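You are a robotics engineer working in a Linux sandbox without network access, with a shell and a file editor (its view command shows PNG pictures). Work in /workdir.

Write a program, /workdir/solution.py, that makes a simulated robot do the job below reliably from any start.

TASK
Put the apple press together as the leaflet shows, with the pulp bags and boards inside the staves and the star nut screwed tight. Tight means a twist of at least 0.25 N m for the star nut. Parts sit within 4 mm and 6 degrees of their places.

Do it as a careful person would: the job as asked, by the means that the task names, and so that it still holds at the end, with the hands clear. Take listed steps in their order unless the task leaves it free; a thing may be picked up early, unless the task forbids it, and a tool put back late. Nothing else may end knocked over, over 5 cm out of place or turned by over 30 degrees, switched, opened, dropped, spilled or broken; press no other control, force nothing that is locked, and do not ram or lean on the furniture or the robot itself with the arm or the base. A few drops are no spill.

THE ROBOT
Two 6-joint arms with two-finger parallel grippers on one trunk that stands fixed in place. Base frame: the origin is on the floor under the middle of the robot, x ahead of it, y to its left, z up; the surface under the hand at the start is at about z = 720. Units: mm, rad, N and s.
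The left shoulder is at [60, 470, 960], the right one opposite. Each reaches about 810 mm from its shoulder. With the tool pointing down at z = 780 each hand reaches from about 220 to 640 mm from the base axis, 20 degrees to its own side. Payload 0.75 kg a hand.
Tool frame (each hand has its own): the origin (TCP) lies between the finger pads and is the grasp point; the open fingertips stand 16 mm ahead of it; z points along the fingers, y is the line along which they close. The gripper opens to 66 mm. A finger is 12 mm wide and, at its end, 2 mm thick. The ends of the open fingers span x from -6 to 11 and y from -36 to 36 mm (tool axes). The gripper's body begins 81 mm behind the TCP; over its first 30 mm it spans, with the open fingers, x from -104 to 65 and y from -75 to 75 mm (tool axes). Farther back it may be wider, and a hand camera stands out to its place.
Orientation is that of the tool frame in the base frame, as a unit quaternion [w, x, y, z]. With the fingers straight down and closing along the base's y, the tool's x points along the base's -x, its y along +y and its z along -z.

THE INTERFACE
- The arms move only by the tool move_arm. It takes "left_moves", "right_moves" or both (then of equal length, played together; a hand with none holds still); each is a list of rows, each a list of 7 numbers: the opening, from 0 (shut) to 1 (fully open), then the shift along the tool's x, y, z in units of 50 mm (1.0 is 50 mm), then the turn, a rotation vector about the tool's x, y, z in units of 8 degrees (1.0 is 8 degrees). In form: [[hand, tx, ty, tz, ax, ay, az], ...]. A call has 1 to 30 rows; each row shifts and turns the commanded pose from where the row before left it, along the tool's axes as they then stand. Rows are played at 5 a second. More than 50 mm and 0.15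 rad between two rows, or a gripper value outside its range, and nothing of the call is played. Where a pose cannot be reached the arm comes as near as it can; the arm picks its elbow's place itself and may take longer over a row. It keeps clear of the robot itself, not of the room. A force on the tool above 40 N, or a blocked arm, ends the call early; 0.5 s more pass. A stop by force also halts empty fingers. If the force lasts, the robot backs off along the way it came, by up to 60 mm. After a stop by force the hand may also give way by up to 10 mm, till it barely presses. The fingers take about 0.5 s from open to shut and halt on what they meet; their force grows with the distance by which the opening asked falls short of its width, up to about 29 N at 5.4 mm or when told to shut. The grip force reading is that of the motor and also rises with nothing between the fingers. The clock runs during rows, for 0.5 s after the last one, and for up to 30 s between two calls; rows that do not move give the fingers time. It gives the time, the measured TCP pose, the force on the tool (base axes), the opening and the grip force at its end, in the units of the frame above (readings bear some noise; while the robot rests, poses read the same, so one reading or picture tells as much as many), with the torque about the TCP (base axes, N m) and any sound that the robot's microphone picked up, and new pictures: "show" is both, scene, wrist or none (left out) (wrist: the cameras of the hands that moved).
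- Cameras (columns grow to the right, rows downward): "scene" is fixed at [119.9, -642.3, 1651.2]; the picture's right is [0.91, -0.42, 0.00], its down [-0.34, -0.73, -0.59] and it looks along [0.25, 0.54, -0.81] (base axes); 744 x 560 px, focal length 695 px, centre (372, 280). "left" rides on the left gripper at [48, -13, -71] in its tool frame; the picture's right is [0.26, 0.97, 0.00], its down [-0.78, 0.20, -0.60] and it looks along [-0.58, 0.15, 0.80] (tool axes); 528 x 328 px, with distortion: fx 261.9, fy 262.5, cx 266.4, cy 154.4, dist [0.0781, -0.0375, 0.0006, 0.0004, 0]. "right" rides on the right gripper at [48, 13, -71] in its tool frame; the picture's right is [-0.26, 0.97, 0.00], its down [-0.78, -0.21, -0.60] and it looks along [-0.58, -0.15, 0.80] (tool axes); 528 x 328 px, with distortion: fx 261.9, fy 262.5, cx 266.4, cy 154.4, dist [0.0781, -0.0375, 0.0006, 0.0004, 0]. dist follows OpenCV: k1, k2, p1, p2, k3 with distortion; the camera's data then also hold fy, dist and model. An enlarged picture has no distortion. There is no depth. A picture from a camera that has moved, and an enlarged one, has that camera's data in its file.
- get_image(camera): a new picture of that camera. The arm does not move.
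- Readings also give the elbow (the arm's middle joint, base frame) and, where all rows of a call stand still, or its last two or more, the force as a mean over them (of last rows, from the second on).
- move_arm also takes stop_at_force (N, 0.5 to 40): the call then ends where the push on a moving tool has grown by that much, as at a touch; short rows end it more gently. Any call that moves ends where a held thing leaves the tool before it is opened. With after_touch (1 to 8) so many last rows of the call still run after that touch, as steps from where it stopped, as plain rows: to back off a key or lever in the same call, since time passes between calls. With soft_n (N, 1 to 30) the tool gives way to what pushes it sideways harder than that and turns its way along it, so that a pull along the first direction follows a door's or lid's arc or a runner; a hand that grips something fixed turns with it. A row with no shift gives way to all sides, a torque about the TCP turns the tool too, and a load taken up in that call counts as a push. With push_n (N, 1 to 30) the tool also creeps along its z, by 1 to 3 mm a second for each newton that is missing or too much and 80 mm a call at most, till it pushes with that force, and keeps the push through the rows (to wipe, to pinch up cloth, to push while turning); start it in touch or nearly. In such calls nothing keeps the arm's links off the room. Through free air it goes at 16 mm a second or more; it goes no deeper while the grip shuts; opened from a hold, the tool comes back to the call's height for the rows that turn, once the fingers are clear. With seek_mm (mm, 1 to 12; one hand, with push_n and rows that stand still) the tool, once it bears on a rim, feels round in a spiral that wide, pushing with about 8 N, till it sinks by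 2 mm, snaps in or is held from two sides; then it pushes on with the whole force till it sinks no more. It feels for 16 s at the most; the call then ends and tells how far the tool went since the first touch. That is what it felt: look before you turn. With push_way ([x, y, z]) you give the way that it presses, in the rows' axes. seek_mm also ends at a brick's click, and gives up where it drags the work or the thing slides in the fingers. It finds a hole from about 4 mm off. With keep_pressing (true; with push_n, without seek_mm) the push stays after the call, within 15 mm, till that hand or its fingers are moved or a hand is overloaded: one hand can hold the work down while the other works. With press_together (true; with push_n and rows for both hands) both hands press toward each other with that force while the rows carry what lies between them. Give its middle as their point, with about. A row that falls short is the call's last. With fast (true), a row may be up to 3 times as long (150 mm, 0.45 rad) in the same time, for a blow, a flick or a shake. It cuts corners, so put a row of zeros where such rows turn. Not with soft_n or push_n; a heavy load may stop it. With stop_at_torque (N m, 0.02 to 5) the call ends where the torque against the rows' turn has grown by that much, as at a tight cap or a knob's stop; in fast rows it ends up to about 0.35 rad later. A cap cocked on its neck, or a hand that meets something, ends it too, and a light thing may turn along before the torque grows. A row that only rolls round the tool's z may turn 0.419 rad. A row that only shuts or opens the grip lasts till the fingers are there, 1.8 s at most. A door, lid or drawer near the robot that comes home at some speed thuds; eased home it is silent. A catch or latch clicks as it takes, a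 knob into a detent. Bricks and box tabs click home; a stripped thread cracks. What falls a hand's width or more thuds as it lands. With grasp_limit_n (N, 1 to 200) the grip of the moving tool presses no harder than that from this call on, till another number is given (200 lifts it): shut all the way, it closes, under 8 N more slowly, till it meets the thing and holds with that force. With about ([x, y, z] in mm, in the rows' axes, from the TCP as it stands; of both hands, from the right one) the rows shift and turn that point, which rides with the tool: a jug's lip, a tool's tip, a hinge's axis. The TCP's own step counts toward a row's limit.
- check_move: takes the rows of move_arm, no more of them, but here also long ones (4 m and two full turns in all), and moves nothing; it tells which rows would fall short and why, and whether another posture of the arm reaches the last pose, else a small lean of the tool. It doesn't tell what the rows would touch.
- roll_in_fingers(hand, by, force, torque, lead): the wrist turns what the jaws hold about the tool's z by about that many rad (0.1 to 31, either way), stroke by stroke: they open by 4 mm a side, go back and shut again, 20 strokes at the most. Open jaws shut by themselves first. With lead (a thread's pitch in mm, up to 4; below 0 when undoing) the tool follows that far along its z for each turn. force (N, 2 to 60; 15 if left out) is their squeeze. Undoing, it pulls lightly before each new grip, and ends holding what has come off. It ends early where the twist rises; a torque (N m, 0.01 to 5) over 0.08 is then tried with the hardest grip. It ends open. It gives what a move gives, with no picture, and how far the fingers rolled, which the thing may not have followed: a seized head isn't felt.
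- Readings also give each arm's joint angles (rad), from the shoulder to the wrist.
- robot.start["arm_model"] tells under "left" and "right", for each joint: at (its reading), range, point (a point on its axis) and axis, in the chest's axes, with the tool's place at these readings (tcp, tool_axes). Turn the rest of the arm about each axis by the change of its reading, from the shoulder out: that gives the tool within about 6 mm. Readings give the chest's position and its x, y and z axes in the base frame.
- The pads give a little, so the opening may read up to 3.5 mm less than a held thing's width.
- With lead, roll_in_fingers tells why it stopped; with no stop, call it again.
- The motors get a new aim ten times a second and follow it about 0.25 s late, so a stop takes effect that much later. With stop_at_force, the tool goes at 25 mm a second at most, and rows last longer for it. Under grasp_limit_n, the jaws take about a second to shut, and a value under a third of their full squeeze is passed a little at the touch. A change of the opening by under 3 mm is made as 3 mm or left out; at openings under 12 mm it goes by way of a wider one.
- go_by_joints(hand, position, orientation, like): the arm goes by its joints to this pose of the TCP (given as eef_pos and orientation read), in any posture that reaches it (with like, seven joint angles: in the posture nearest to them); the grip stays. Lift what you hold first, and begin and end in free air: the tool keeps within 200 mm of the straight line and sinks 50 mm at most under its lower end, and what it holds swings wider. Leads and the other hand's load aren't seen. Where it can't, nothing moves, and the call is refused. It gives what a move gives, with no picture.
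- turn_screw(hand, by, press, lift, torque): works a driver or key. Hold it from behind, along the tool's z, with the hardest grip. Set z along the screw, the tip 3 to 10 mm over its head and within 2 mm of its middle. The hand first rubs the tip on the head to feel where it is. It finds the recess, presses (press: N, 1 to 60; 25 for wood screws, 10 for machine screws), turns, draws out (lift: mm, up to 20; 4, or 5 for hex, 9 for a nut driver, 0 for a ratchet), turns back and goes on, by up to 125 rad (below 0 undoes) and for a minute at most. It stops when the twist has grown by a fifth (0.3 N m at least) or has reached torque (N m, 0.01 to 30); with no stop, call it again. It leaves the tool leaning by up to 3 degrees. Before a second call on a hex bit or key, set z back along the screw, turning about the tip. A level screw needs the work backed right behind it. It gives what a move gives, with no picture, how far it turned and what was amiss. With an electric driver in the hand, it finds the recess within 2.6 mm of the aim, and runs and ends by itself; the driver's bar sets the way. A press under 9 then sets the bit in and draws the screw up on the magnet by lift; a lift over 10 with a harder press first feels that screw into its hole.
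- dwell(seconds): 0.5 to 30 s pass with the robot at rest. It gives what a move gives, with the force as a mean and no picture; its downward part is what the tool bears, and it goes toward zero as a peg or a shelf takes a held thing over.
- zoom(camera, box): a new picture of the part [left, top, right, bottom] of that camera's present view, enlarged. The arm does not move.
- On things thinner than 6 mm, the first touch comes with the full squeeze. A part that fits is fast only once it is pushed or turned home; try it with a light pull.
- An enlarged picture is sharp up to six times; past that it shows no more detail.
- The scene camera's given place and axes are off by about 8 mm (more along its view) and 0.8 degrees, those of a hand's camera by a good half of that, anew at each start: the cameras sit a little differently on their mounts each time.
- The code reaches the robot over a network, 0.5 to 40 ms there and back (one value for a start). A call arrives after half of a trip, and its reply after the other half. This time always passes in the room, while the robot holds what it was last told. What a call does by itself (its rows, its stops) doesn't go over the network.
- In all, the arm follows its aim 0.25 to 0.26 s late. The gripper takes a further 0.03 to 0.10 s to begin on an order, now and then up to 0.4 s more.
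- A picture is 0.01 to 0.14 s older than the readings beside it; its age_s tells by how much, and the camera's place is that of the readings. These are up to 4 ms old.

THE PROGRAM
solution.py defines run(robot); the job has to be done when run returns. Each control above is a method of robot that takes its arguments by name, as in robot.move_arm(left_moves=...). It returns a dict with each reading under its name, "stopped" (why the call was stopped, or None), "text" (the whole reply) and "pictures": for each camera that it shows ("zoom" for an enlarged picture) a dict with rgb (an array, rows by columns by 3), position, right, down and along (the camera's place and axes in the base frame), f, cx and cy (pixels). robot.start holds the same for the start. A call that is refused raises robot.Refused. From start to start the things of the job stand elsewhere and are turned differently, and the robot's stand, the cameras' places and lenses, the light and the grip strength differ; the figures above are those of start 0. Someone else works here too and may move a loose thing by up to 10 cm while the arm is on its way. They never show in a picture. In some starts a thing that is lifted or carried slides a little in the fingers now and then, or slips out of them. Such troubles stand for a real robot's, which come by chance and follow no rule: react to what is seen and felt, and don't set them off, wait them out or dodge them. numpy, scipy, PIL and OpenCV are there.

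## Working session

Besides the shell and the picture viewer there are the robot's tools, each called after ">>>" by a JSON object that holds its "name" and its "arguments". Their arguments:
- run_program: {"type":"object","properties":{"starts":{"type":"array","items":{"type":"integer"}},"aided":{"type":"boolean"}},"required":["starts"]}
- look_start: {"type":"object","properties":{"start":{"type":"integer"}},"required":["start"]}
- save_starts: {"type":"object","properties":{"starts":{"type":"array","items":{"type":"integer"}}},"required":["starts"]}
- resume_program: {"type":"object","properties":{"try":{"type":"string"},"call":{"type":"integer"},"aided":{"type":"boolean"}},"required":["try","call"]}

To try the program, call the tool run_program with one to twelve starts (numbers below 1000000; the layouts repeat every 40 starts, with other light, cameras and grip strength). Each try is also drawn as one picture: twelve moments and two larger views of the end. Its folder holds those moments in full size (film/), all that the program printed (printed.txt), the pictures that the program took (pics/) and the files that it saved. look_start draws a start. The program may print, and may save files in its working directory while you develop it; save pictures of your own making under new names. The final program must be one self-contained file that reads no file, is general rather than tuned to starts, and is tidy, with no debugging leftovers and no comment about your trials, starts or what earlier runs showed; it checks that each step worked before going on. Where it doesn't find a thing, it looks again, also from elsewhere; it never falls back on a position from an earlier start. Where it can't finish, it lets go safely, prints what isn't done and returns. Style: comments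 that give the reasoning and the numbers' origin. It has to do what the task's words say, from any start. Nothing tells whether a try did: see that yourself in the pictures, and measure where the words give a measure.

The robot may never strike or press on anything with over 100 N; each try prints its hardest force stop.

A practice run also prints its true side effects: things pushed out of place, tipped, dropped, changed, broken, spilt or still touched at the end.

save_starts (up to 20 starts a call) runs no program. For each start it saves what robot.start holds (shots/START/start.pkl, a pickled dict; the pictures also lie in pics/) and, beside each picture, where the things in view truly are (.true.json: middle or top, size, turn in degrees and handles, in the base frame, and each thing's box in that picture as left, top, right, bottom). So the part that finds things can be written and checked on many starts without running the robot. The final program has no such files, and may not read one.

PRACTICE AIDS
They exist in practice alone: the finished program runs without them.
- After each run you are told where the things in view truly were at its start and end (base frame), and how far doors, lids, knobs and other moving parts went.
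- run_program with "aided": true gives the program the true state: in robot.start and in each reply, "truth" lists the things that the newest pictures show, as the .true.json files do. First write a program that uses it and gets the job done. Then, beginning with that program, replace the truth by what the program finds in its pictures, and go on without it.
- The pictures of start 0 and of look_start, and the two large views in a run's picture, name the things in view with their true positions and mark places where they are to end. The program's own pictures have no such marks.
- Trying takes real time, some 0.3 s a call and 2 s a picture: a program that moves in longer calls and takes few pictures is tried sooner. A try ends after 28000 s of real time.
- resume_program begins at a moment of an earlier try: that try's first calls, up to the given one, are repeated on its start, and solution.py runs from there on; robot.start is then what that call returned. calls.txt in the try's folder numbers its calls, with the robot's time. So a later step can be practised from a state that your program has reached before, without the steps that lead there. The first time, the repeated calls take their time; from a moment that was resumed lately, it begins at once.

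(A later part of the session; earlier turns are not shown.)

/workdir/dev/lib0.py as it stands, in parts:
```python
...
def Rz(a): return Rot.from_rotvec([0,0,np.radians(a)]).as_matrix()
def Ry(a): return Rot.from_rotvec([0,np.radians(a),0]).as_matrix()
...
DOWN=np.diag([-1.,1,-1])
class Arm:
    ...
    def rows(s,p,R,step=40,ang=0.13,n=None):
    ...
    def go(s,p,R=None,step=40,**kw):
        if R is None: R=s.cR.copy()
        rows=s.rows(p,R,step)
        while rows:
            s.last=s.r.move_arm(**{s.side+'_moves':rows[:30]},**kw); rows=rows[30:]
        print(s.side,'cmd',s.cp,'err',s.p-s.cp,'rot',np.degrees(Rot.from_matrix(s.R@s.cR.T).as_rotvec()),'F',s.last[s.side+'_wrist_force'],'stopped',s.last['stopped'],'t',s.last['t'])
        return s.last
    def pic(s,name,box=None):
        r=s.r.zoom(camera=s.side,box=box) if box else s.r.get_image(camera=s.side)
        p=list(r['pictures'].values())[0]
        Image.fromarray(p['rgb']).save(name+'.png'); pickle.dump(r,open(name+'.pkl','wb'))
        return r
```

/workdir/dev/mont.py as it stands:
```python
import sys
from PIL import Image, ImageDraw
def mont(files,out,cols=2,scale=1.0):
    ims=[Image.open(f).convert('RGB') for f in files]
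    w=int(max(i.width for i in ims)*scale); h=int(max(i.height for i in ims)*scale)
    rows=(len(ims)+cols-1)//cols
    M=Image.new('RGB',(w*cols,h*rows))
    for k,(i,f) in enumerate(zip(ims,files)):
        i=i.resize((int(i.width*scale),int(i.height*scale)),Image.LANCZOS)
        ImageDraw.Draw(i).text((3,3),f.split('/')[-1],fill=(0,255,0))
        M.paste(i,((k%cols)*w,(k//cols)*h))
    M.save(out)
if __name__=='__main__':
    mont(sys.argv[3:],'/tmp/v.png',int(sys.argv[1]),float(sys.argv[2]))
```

View /tmp/v.png

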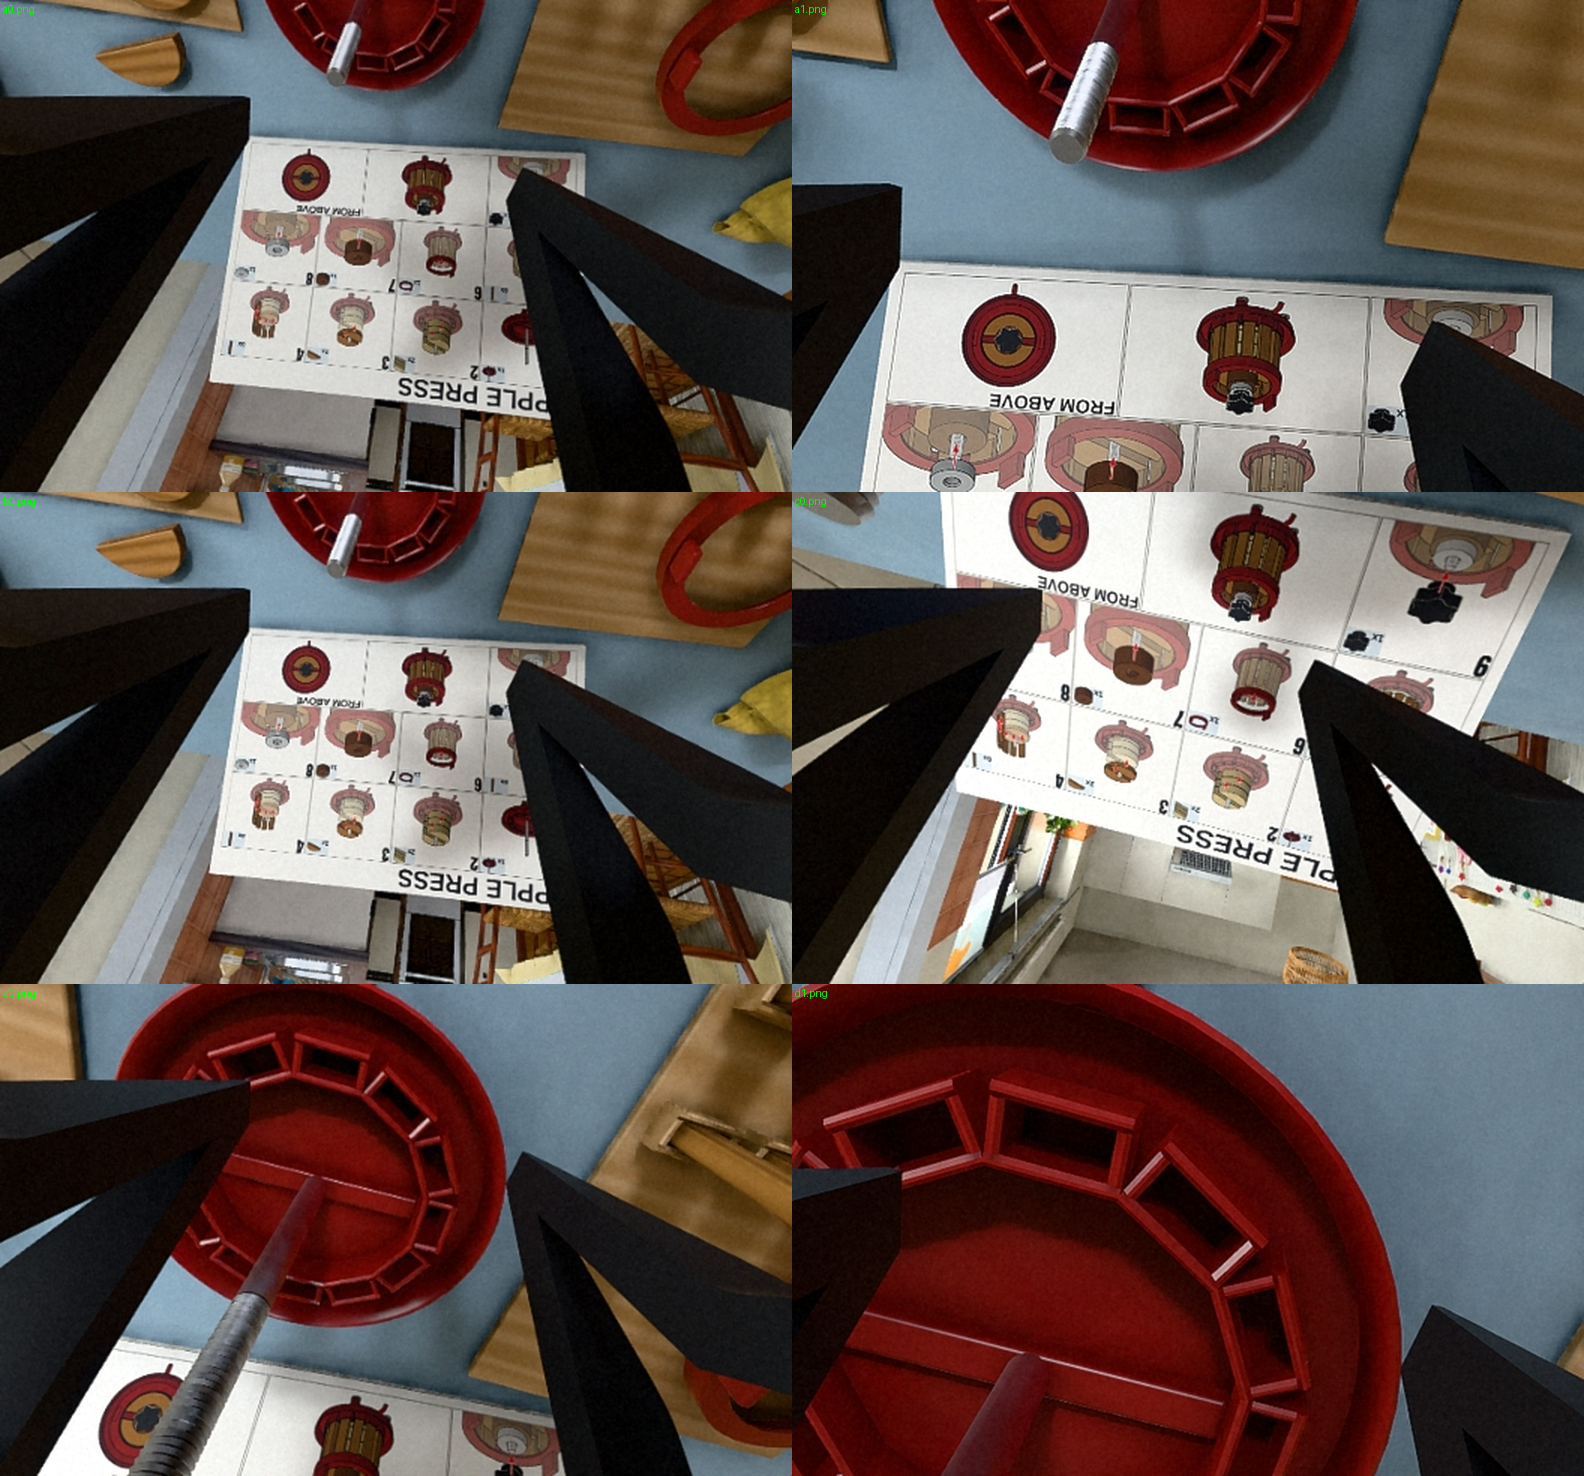

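```bash
cd /workdir && cat dev/lib0.py > solution.py; cat >> solution.py <<'EOF'
def run(robot):
    L=Arm(robot,'left'); Rr=Arm(robot,'right')
    r=Rr.go([380,-450,1050],DOWN)
    print(robot.check_move(left_moves=L.rows([520,30,1080],Rz(-12)@Ry(-25)@DOWN,n=1))['text'])
    L=Arm(robot,'left')
    L.go([500,60,1000],Rz(-12)@Ry(-12)@DOWN)
    L.pic('a0')
    k=0
    for y in [75,120,165,205]:
        for x in [130,200,270,330]:
            L.pic('p%02d'%k,[x,y,x+88,y+55]);k+=1
EOF
```

```text
(no output)
```

>>> {"name": "run_program", "arguments": {"starts": [1], "aided": true}}

```text
start 1: the program ran to its end; ended at 6 s after 20 calls; force stops 0; side effects: none; picture: runs/005_start1/film.png
truly, at the start (base frame, mm): apple press pan middle [526.0, 7.0, 810.0], turned -86.0 degrees; oak stave middle [395.0, 393.0, 789.0], turned -89.0 degrees; oak stave middle [396.0, 349.0, 789.0], turned -89.0 degrees; oak stave middle [396.0, 305.0, 789.0], turned -89.0 degrees; oak stave middle [397.0, 261.0, 789.0], turned -89.0 degrees; oak stave middle [398.0, 217.0, 789.0], turned -89.0 degrees; oak stave middle [398.0, 173.0, 789.0], turned -89.0 degrees; oak stave middle [457.0, 394.0, 789.0], turned -89.0 degrees; oak stave middle [458.0, 350.0, 789.0], turned -89.0 degrees; oak stave middle [458.0, 306.0, 789.0], turned -89.0 degrees; oak stave middle [459.0, 262.0, 789.0], turned -89.0 degrees; oak stave middle [460.0, 218.0, 789.0], turned -89.0 degrees; oak stave middle [460.0, 174.0, 789.0], turned -89.0 degrees; basket hoop middle [568.0, 348.0, 751.0], turned 94.0 degrees; pulp bag middle [349.0, -199.0, 771.0], turned -55.0 degrees; half-round pressing board middle [571.0, -193.0, 737.0], turned -90.0 degrees
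truly, at the end (base frame, mm): apple press pan middle [526.0, 7.0, 810.0], turned -86.0 degrees; oak stave middle [395.0, 393.0, 789.0], turned -89.0 degrees; oak stave middle [396.0, 349.0, 789.0], turned -89.0 degrees; oak stave middle [396.0, 305.0, 789.0], turned -89.0 degrees; oak stave middle [397.0, 261.0, 789.0], turned -89.0 degrees; oak stave middle [398.0, 217.0, 789.0], turned -89.0 degrees; oak stave middle [398.0, 173.0, 789.0], turned -89.0 degrees; oak stave middle [457.0, 394.0, 789.0], turned -89.0 degrees; oak stave middle [458.0, 350.0, 789.0], turned -89.0 degrees; oak stave middle [458.0, 306.0, 789.0], turned -89.0 degrees; oak stave middle [459.0, 262.0, 789.0], turned -89.0 degrees; oak stave middle [460.0, 218.0, 789.0], turned -89.0 degrees; oak stave middle [460.0, 174.0, 789.0], turned -89.0 degrees; basket hoop middle [568.0, 348.0, 751.0], turned 94.0 degrees; half-round pressing board middle [571.0, -193.0, 737.0], turned -90.0 degrees; pulp bag middle [377.0, -319.0, 771.0], turned -46.0 degrees
right cmd [ 380. -450. 1050.] err [-1.2  0.5 -6. ] rot [ 0.57  0.69 -0.23] F [2.1, 0.2, -0.5] stopped None t 2.3
left hand would fall short: row 1 (row 1: the arm is stretched; short by 63.0 mm and 0.14 rad; no clear posture reaches the last pose from here; it does with the tool turned by [-0.105, -0.506, 0.0] rad about the base axes)
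left cmd [ 500.   60. 1000.] err [-12.9   3.7  -0.2] rot [0.14 1.03 0.7 ] F [-4.7, 3.8, -1.4] stopped None t 4.0
```

```bash
cd /workdir/runs/003_start1; python3 ../../dev/mont.py 2 1.0 z1.png z2.png z3.png z4.png z5.png z6.png; cp /tmp/v.png /tmp/v2.png; cd ../005_start1;  python3 ../../dev/mont.py 4 0.8 p*.png a0.png
```

```text
(no output)
```

View /tmp/v2.png

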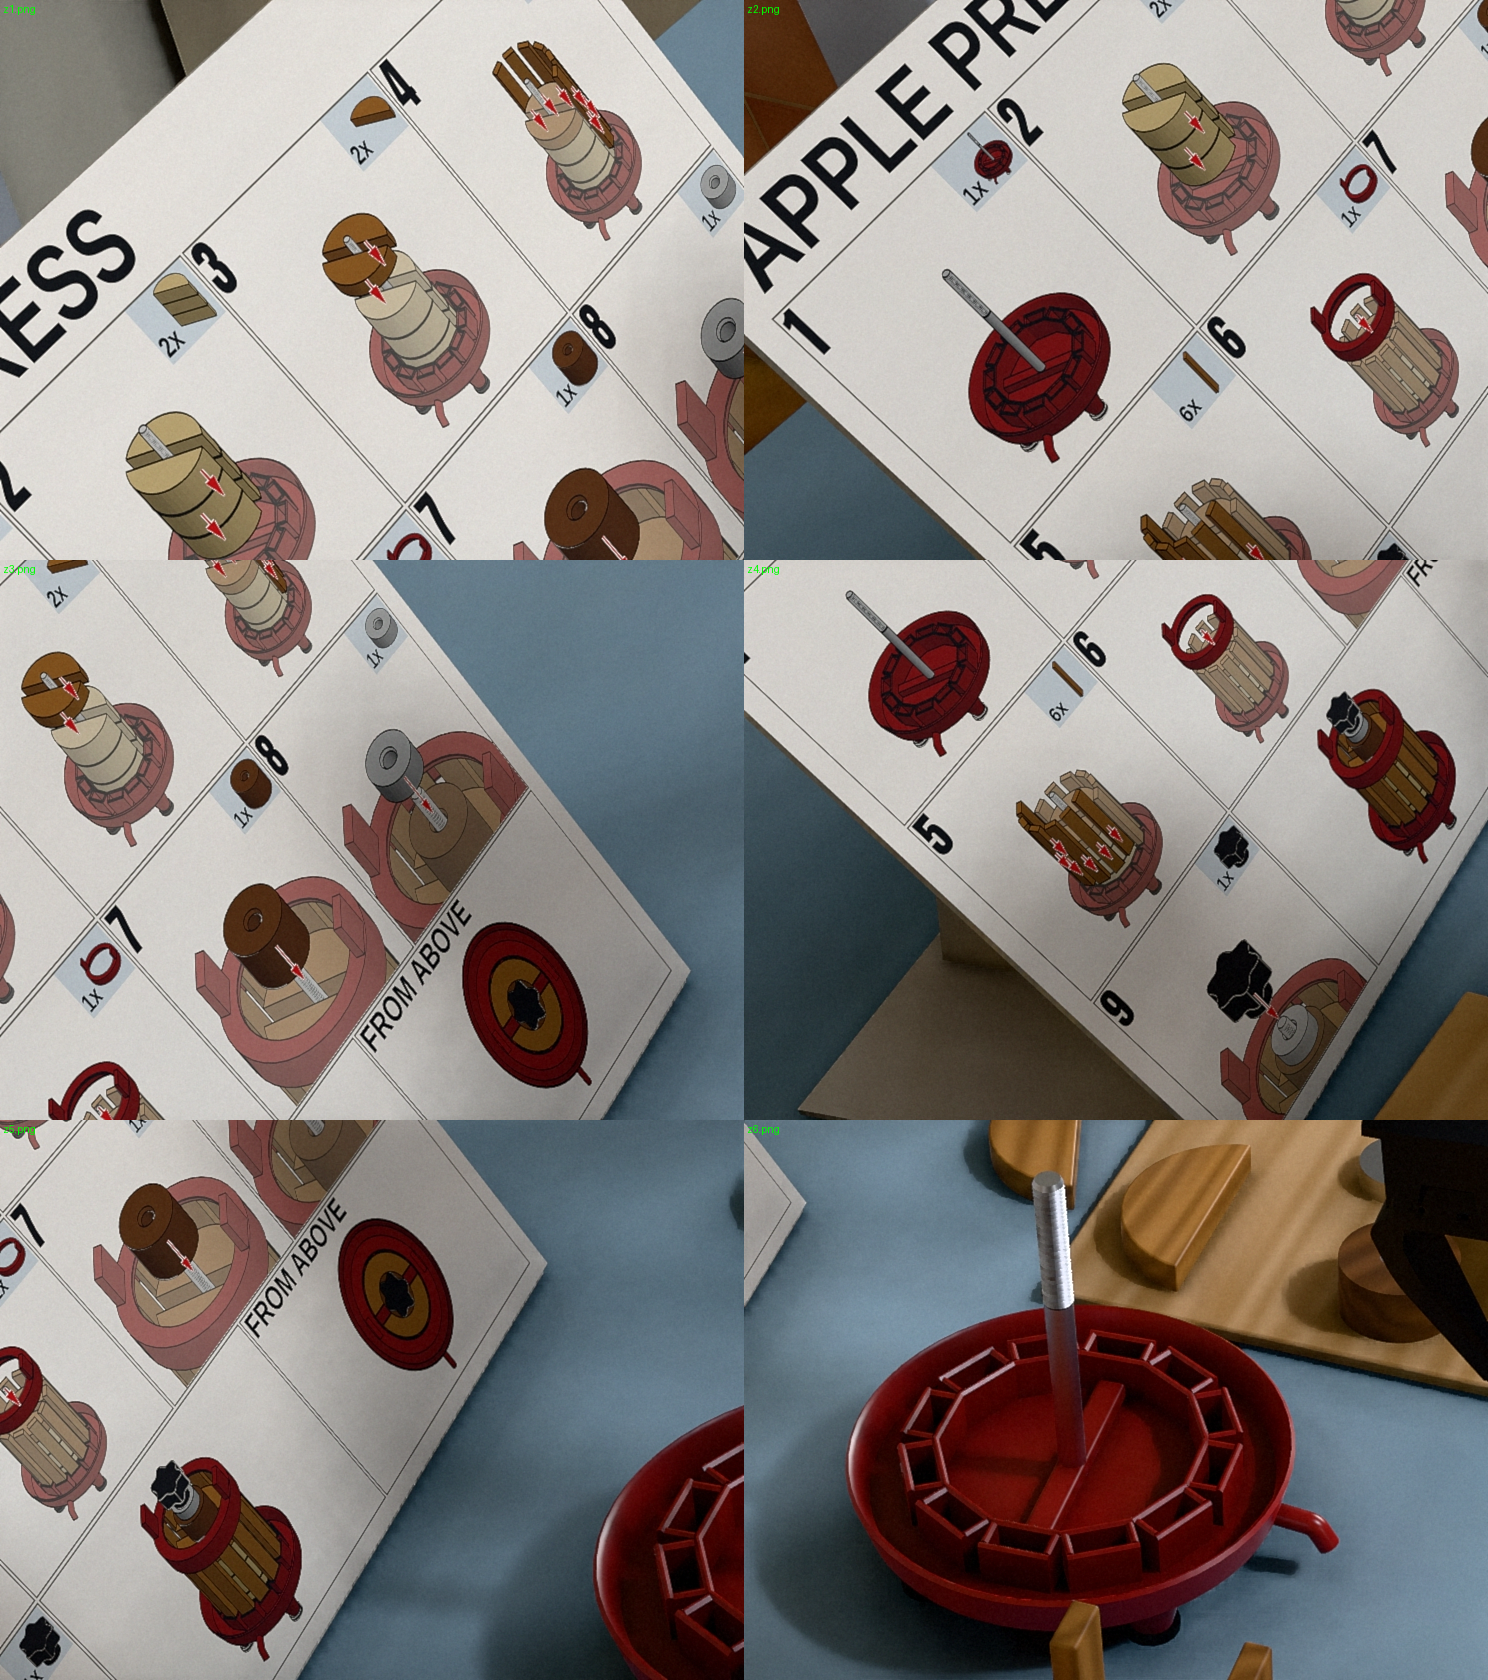

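View /tmp/v.png

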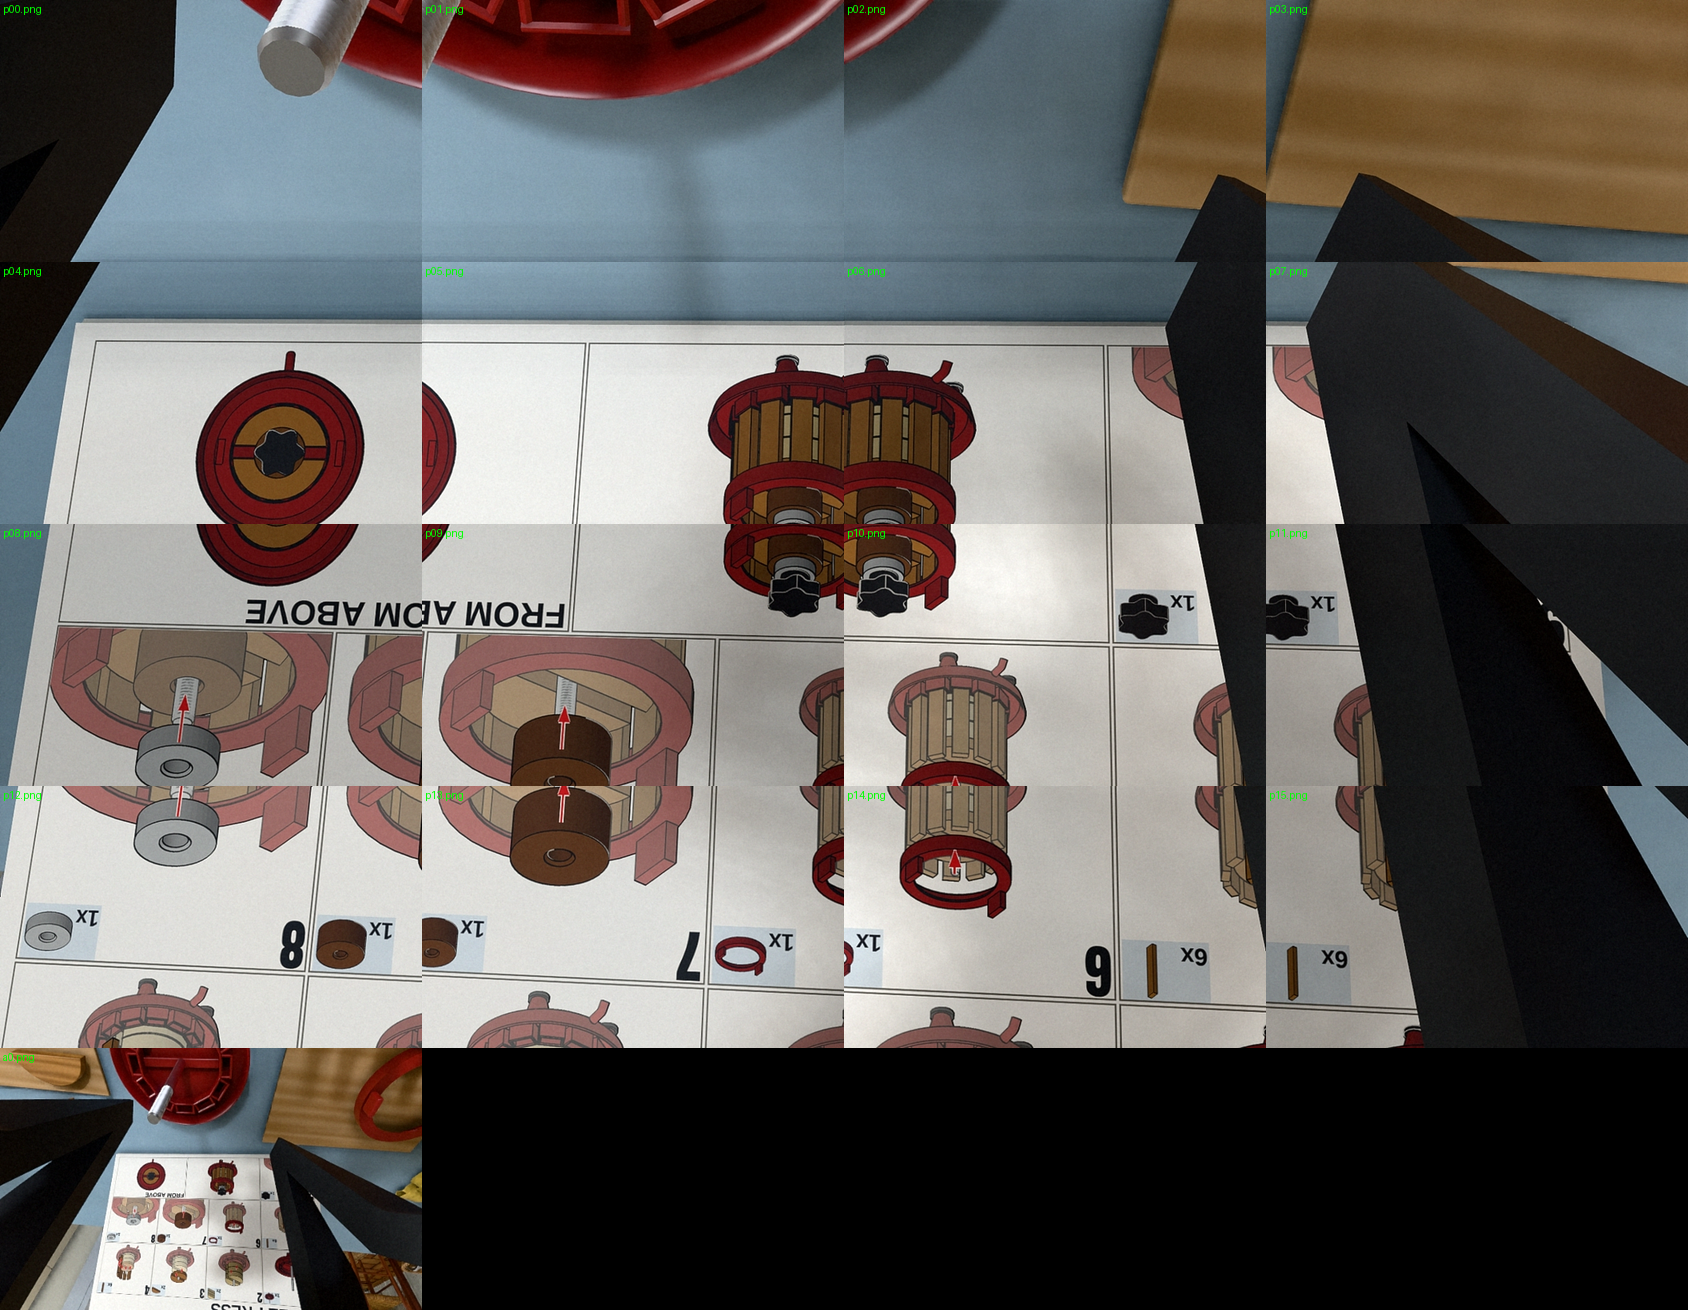

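>>> {"name": "look_start", "arguments": {"start": 7}}

```text
t: 0.0
left_eef_pos: [301.1, 186.2, 1080.9]
left_orientation: [-0.005, 0.001, 1.0, 0.007]
left_wrist_force: [0.2, 0.0, -0.7]
left_wrist_torque: [-0.02, -0.04, 0.0]
left_width: 66.0
left_finger_force: 0.1
left_joint angles: [0.867, 0.058, 0.0, 1.431, 0.0, 1.669, 0.866]
left_elbow: [110.2, 411.8, 1256.0]
right_eef_pos: [326.1, -134.6, 1049.6]
right_orientation: [-0.005, -0.003, 1.0, -0.005]
right_wrist_force: [-0.3, -0.3, 0.4]
right_wrist_torque: [0.01, 0.02, -0.04]
right_width: 66.0
right_finger_force: 0.0
right_joint angles: [0.899, 0.248, 0.0, 1.279, 0.002, 1.63, 0.892]
right_elbow: [142.0, -366.9, 1236.1]
chest position: [0.0, 0.1, 960.0]
chest axes: [[1.0, -0.0002, 0.0], [0.0002, 1.0, 0.0], [0.0, 0.0, 1.0]]
pictures: runs/006_start7/pics/000_scene.png, runs/006_start7/pics/000_right.png, runs/006_start7/pics/000_left.png
```

View /workdir/runs/006_start7/pics/000_scene.png

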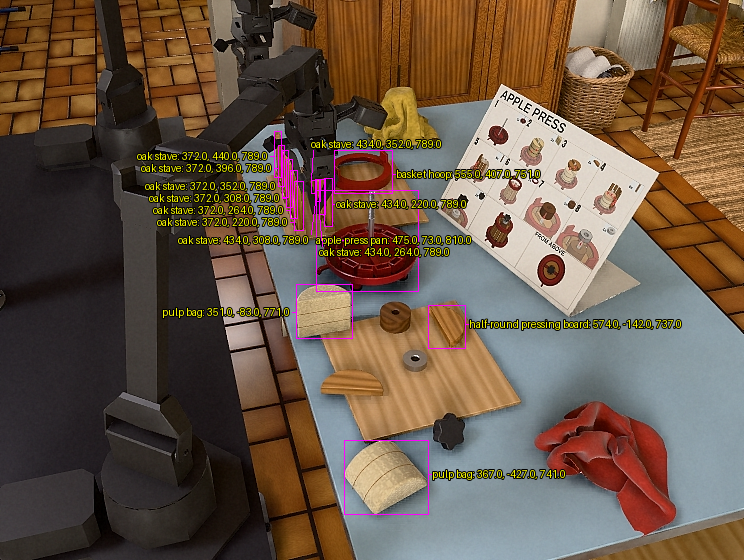

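```bash
cd /workdir; cat > /tmp/k.py <<'EOF'
import pickle, numpy as np
from scipy.spatial.transform import Rotation as Rot
np.set_printoptions(precision=4,suppress=True,linewidth=200)
# bring the arm model to all-zero angles to see the plain geometry
for s in [0,1,6]:
  d=pickle.load(open(f'shots/{s}/start.pkl','rb'))
  for side in ['left','right']:
    m=d['arm_model'][side]
    P=[np.array(p) for p in m['point']]; A=[np.array(a) for a in m['axis']]; at=m['at']
    tcp=np.array(m['tcp']); T=np.array(m['tool_axes']).T
    for j in range(7):
        if j==2: continue
        Rm=Rot.from_rotvec(-at[j]*A[j]/np.linalg.norm(A[j])).as_matrix()
        for k in range(j+1,7):
            P[k]=P[j]+Rm@(P[k]-P[j]); A[k]=Rm@A[k]
        tcp=P[j]+Rm@(tcp-P[j]); T=Rm@T
    print(s,side,m['range']); print(np.hstack([np.array(P),np.array(A)]),tcp,'\n',T)
EOF
python3 /tmp/k.py; cat runs/005_start1/calls.txt
```

```text
0 left [[-3.05433, 3.05433], [-1.81514, 1.22173], [0.0, 0.0], [0.03491, 3.10669], [-3.05433, 3.05433], [-1.8326, 2.19911], [-3.05433, 3.05433]]
[[ 60.     470.     -48.       0.       0.      -1.    ]
 [ 60.     470.       0.       0.       1.       0.    ]
 [ 60.     470.       0.       0.       0.       0.    ]
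 [119.5642 469.9867 300.0012   0.       1.       0.    ]
 [119.589  470.0005 499.9646  -0.       0.      -1.    ]
 [119.5579 469.9831 599.9965  -0.       1.      -0.0001]
 [119.5191 469.9977 704.8102  -0.      -0.      -1.    ]] [119.4706 470.0166 799.7231] 
 [[ 1.      0.0008 -0.0008]
 [-0.0008  1.      0.    ]
 [ 0.0007 -0.0001  1.    ]]
0 right [[-3.05433, 3.05433], [-1.81514, 1.22173], [0.0, 0.0], [0.03491, 3.10669], [-3.05433, 3.05433], [-1.8326, 2.19911], [-3.05433, 3.05433]]
[[  60.     -470.      -48.1       0.        0.        1.    ]
 [  60.     -470.        0.       -0.0001    1.        0.    ]
 [  60.     -470.        0.        0.        0.        0.    ]
 [ 119.5619 -470.0044  299.9946   -0.0001    1.        0.    ]
 [ 119.5906 -469.9527  499.9871    0.       -0.        1.    ]
 [ 119.5592 -470.0027  599.9153   -0.        1.        0.    ]
 [ 119.487  -469.9542  704.6227    0.        0.0001    1.    ]] [ 119.3647 -470.0306  799.6295] 
 [[ 1.     -0.0008 -0.0008]
 [ 0.0008  1.      0.0001]
 [ 0.0008 -0.      1.    ]]
1 left [[-3.05433, 3.05433], [-1.81514, 1.22173], [0.0, 0.0], [0.03491, 3.10669], [-3.05433, 3.05433], [-1.8326, 2.19911], [-3.05433, 3.05433]]
[[ 60.     470.     -48.       0.       0.      -1.    ]
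 [ 60.     470.       0.       0.       0.9999   0.    ]
 [ 60.     470.       0.       0.       0.       0.    ]
 [119.5387 469.988  299.9708   0.       0.9999   0.    ]
 [119.5078 469.9953 499.9945  -0.0001  -0.      -1.    ]
 [119.5498 469.9903 599.9422  -0.       1.       0.0001]
 [119.4921 470.0117 704.6583   0.       0.      -1.    ]] [119.4638 470.0048 799.6734] 
 [[ 1.      0.0009 -0.0008]
 [-0.0008  1.      0.    ]
 [ 0.0008  0.0001  1.    ]]
1 right [[-3.05433, 3.05433], [-1.81514, 1.22173], [0.0, 0.0], [0.03491, 3.10669], [-3.05433, 3.05433], [-1.8326, 2.19911], [-3.05433, 3.05433]]
[[  60.     -470.      -48.1       0.        0.        1.    ]
 [  60.     -470.        0.       -0.0001    1.        0.    ]
 [  60.     -470.        0.        0.        0.        0.    ]
 [ 119.5444 -470.027   299.9658   -0.0001    1.       -0.    ]
 [ 119.5074 -470.0429  499.994     0.       -0.0001    1.    ]
 [ 119.4882 -470.0206  600.0478   -0.0002    1.        0.    ]
 [ 119.5431 -469.9697  704.8585    0.0001   -0.        1.    ]] [ 119.4992 -469.9899  799.8674] 
 [[ 1.     -0.001  -0.0007]
 [ 0.0009  1.     -0.    ]
 [ 0.0008  0.0001  1.    ]]
6 left [[-3.05433, 3.05433], [-1.81514, 1.22173], [0.0, 0.0], [0.03491, 3.10669], [-3.05433, 3.05433], [-1.8326, 2.19911], [-3.05433, 3.05433]]
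[[ 60.     470.     -48.       0.       0.      -1.    ]
 [ 60.     470.       0.       0.       1.       0.    ]
 [ 60.     470.       0.       0.       0.       0.    ]
 [119.6026 469.9946 300.0361   0.       1.       0.    ]
 [119.6384 469.9824 499.9935   0.       0.      -1.    ]
 [119.6563 469.9762 599.9722   0.0001   1.      -0.    ]
 [119.6149 470.059  704.7144  -0.      -0.      -1.    ]] [119.5503 470.0508 799.6524] 
 [[ 1.      0.0009 -0.0008]
 [-0.0009  1.      0.    ]
 [ 0.0008 -0.0001  1.    ]]
6 right [[-3.05433, 3.05433], [-1.81514, 1.22173], [0.0, 0.0], [0.03491, 3.10669], [-3.05433, 3.05433], [-1.8326, 2.19911], [-3.05433, 3.05433]]
[[  60.     -470.      -48.1       0.        0.        1.    ]
 [  60.     -470.        0.        0.0001    1.        0.    ]
 [  60.     -470.        0.        0.        0.        0.    ]
 [ 119.5741 -470.0442  299.977     0.0001    1.       -0.    ]
 [ 119.575  -469.9521  499.9634   -0.        0.        1.    ]
 [ 119.5228 -470.0155  599.9731   -0.        1.       -0.0001]
 [ 119.5767 -469.985   704.7872   -0.        0.        1.    ]] [ 119.52   -469.9391  799.6981] 
 [[ 1.     -0.0008 -0.0008]
 [ 0.0008  1.      0.    ]
 [ 0.0008  0.      1.    ]]
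1 2.3 s move_arm
2 2.4 s check_move
3 4.0 s move_arm
4 4.1 s get_image
5 4.2 s zoom
6 4.3 s zoom
7 4.4 s zoom
8 4.6 s zoom
9 4.7 s zoom
10 4.8 s zoom
11 5.0 s zoom
12 5.1 s zoom
13 5.2 s zoom
14 5.4 s zoom
15 5.5 s zoom
16 5.6 s zoom
17 5.8 s zoom
18 5.9 s zoom
19 6.0 s zoom
20 6.1 s zoom
```

```bash
cd /workdir
cat >> dev/lib0.py <<'EOF'
def rot(ax,a): return Rot.from_rotvec(np.array(ax,float)*a).as_matrix()
def fk(side,q):
    sg=-1 if side=='left' else 1
    R=rot([0,0,sg],q[0])@rot([0,1,0],q[1]); p=np.array([60,-470.*sg,960])+R@[59.55,0,300]
    R=R@rot([0,1,0],q[3])@rot([0,0,sg],q[4]); p=p+R@[0,0,300]
    R=R@rot([0,1,0],q[5])@rot([0,0,sg],q[6]); p=p+R@[0,0,199.7]
    return p,R
def reach(side,p,R):
    sh=np.array([60,470. if side=='left' else -470.,960])
    return np.linalg.norm(np.array(p)-R[:,2]*199.7-sh)
EOF
cat dev/lib0.py > solution.py; cat >> solution.py <<'EOF'
import time
def run(robot):
    t0=time.time()
    L=Arm(robot,'left'); Rr=Arm(robot,'right')
    Rr.go([380,-450,1050],DOWN)
    def q(): return np.array(L.last['left_joint angles'])
    L.go([400,120,960],DOWN); print(fk('left',q())[0],L.p)
    for ax in range(3):
        for sgn in [1,-1]:
            for i in range(8):
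                d=np.zeros(3); d[ax]=sgn*2
                L.go(L.cp+d); print('    q',np.round(q()*1000))
    print(time.time()-t0)
    for amp in [10,5,20]:
        c=L.cp.copy(); rows=[]
        for k,a in enumerate([1,-0.8,0.6,-0.4,0.2,0]):
            rows+=L.rows(c+amp*a*np.array([1,0.3,1]),L.cR.copy())
        L.last=robot.move_arm(left_moves=rows); print('dither',amp,L.p-L.cp,q())
    r=robot.go_by_joints(hand='left',position=[400,150,980],orientation=[0,0,1,0]); print(r['text'])
    L.last=r; L.cp=np.array([400,150,980.]); L.cR=DOWN.copy()
    L.go(L.cp); L.go(L.cp+[0,0,30]); L.go(L.cp+[0,0,-30])
    print(time.time()-t0)
    L.pic('x');print(time.time()-t0)
    L.pic('x',[0,0,264,164]);print(time.time()-t0)
    robot.get_image(camera='scene');print(time.time()-t0)
    import os; print(os.getcwd(), os.cpu_count())
EOF
```

```text
(no output)
```

>>> {"name": "run_program", "arguments": {"starts": [2], "aided": true}}

```text
start 2: the program ran to its end; ended at 45 s after 60 calls; force stops 0; side effects: none; picture: runs/007_start2/film.png
truly, at the start (base frame, mm): apple press pan middle [430.0, 71.0, 810.0], turned -85.0 degrees; oak stave middle [272.0, 440.0, 789.0], turned -90.0 degrees; oak stave middle [272.0, 396.0, 789.0], turned -90.0 degrees; oak stave middle [272.0, 352.0, 789.0], turned -90.0 degrees; oak stave middle [272.0, 308.0, 789.0], turned -90.0 degrees; oak stave middle [272.0, 264.0, 789.0], turned -90.0 degrees; oak stave middle [272.0, 220.0, 789.0], turned -90.0 degrees; oak stave middle [334.0, 440.0, 789.0], turned -90.0 degrees; oak stave middle [334.0, 396.0, 789.0], turned -90.0 degrees; oak stave middle [334.0, 352.0, 789.0], turned -90.0 degrees; oak stave middle [334.0, 308.0, 789.0], turned -90.0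 degrees; oak stave middle [334.0, 264.0, 789.0], turned -90.0 degrees; oak stave middle [334.0, 220.0, 789.0], turned -90.0 degrees; basket hoop middle [460.0, 404.0, 751.0], turned -70.0 degrees; pulp bag middle [278.0, -143.0, 771.0], turned -90.0 degrees; half-round pressing board middle [480.0, -191.0, 737.0], turned 12.0 degrees
truly, at the end (base frame, mm): apple press pan middle [430.0, 71.0, 810.0], turned -85.0 degrees; oak stave middle [272.0, 440.0, 789.0], turned -90.0 degrees; oak stave middle [272.0, 396.0, 789.0], turned -90.0 degrees; oak stave middle [272.0, 352.0, 789.0], turned -90.0 degrees; oak stave middle [272.0, 308.0, 789.0], turned -90.0 degrees; oak stave middle [272.0, 264.0, 789.0], turned -90.0 degrees; oak stave middle [272.0, 220.0, 789.0], turned -90.0 degrees; oak stave middle [334.0, 440.0, 789.0], turned -90.0 degrees; oak stave middle [334.0, 396.0, 789.0], turned -90.0 degrees; oak stave middle [334.0, 352.0, 789.0], turned -90.0 degrees; oak stave middle [334.0, 308.0, 789.0], turned -90.0 degrees; oak stave middle [334.0, 264.0, 789.0], turned -90.0 degrees; oak stave middle [334.0, 220.0, 789.0], turned -90.0 degrees; basket hoop middle [460.0, 404.0, 751.0], turned -70.0 degrees; pulp bag middle [278.0, -143.0, 771.0], turned -90.0 degrees; half-round pressing board middle [480.0, -191.0, 737.0], turned 12.0 degrees
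.    3. 1485.  799.]
left cmd [400. 120. 972.] err [ 0.7  0.9 -0.4] rot [0.   0.34 0.23] F [1.6, -1.6, 1.9] stopped None t 32.1
    q [ 796.  475.    0. 1192.    3. 1478.  799.]
left cmd [400. 120. 970.] err [ 0.9  0.3 -0.3] rot [-0.11  0.11  0.23] F [3.9, -3.5, 2.5] stopped None t 32.8
    q [ 796.  475.    0. 1197.    3. 1471.  799.]
left cmd [400. 120. 968.] err [ 1.1 -0.2  1.2] rot [-0.23 -0.    0.23] F [3.4, -3.7, 1.3] stopped None t 33.5
    q [ 798.  475.    0. 1199.    3. 1466.  799.]
left cmd [400. 120. 966.] err [ 1.4 -0.6  1.9] rot [-0.34 -0.11  0.23] F [2.2, -2.1, 2.2] stopped None t 34.3
    q [ 798.  475.    0. 1204.    3. 1459.  799.]
left cmd [400. 120. 964.] err [ 1.8 -0.6  2.9] rot [-0.46 -0.23  0.23] F [1.5, -1.7, 3.1] stopped None t 35.0
    q [ 798.  475.    0. 1206.    3. 1454.  799.]
left cmd [400. 120. 962.] err [ 1.8 -0.9  4.2] rot [-0.46 -0.34  0.23] F [1.4, -1.0, 2.8] stopped None t 35.7
    q [ 798.  475.    0. 1210.    3. 1449.  799.]
left cmd [400. 120. 960.] err [ 1.9 -1.3  5.5] rot [-0.57 -0.34  0.23] F [1.7, -1.6, 2.3] stopped None t 36.4
    q [ 798.  475.    0. 1213.    3. 1443.  799.]
27.937803030014038
dither 10 [ 0.2 -0.3  1.2] [0.8  0.48 0.   1.22 0.   1.44 0.8 ]
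dither 5 [ 0.5 -1.2  1.1] [0.8  0.48 0.   1.22 0.   1.44 0.8 ]
dither 20 [-0.1  0.4 -5.5] [0.8  0.49 0.   1.22 0.   1.44 0.8 ]
t: 42.7
left_eef_pos: [401.0, 148.6, 964.9]
left_orientation: [-0.011, -0.002, 1.0, 0.009]
left_wrist_force: [6.6, -6.6, 0.9]
left_wrist_torque: [-0.17, -0.07, 0.04]
left_width: 65.9
left_finger_force: 0.0
left_joint angles: [0.754, 0.422, 0.0, 1.299, 0.003, 1.447, 0.757]
left_elbow: [188.8, 348.8, 1208.9]
right_eef_pos: [381.5, -450.1, 1048.6]
right_orientation: [-0.003, -0.003, 1.0, -0.001]
right_wrist_force: [2.0, 0.3, 0.2]
right_wrist_torque: [0.01, 0.01, -0.01]
right_width: 65.9
right_finger_force: 0.0
right_joint angles: [0.063, -0.119, 0.0, 1.745, 0.0, 1.522, 0.058]
right_elbow: [83.9, -469.0, 1264.9]
chest position: [-0.0, 0.0, 960.2]
chest axes: [[1.0, 0.0, 0.0], [0.0, 1.0, 0.0], [0.0, 0.0, 1.0]]
left cmd [400. 150. 980.] err [  0.7  -1.  -15.3] rot [1.03 1.26 0.23] F [6.7, -6.3, 0.5] stopped None t 43.4
left cmd [ 400.  150. 1010.] err [ -1.9   0.1 -20.6] rot [1.6  1.83 0.11] F [0.7, -0.3, -4.3] stopped None t 44.1
left cmd [400. 150. 980.] err [ -0.8  -1.  -10. ] rot [ 0.92  1.03 -0.11] F [5.8, -3.6, 0.8] stopped None t 44.8
34.42329025268555
34.98475909233093
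35.482821464538574
36.07860350608826
/workdir/runs/007_start2 2
```

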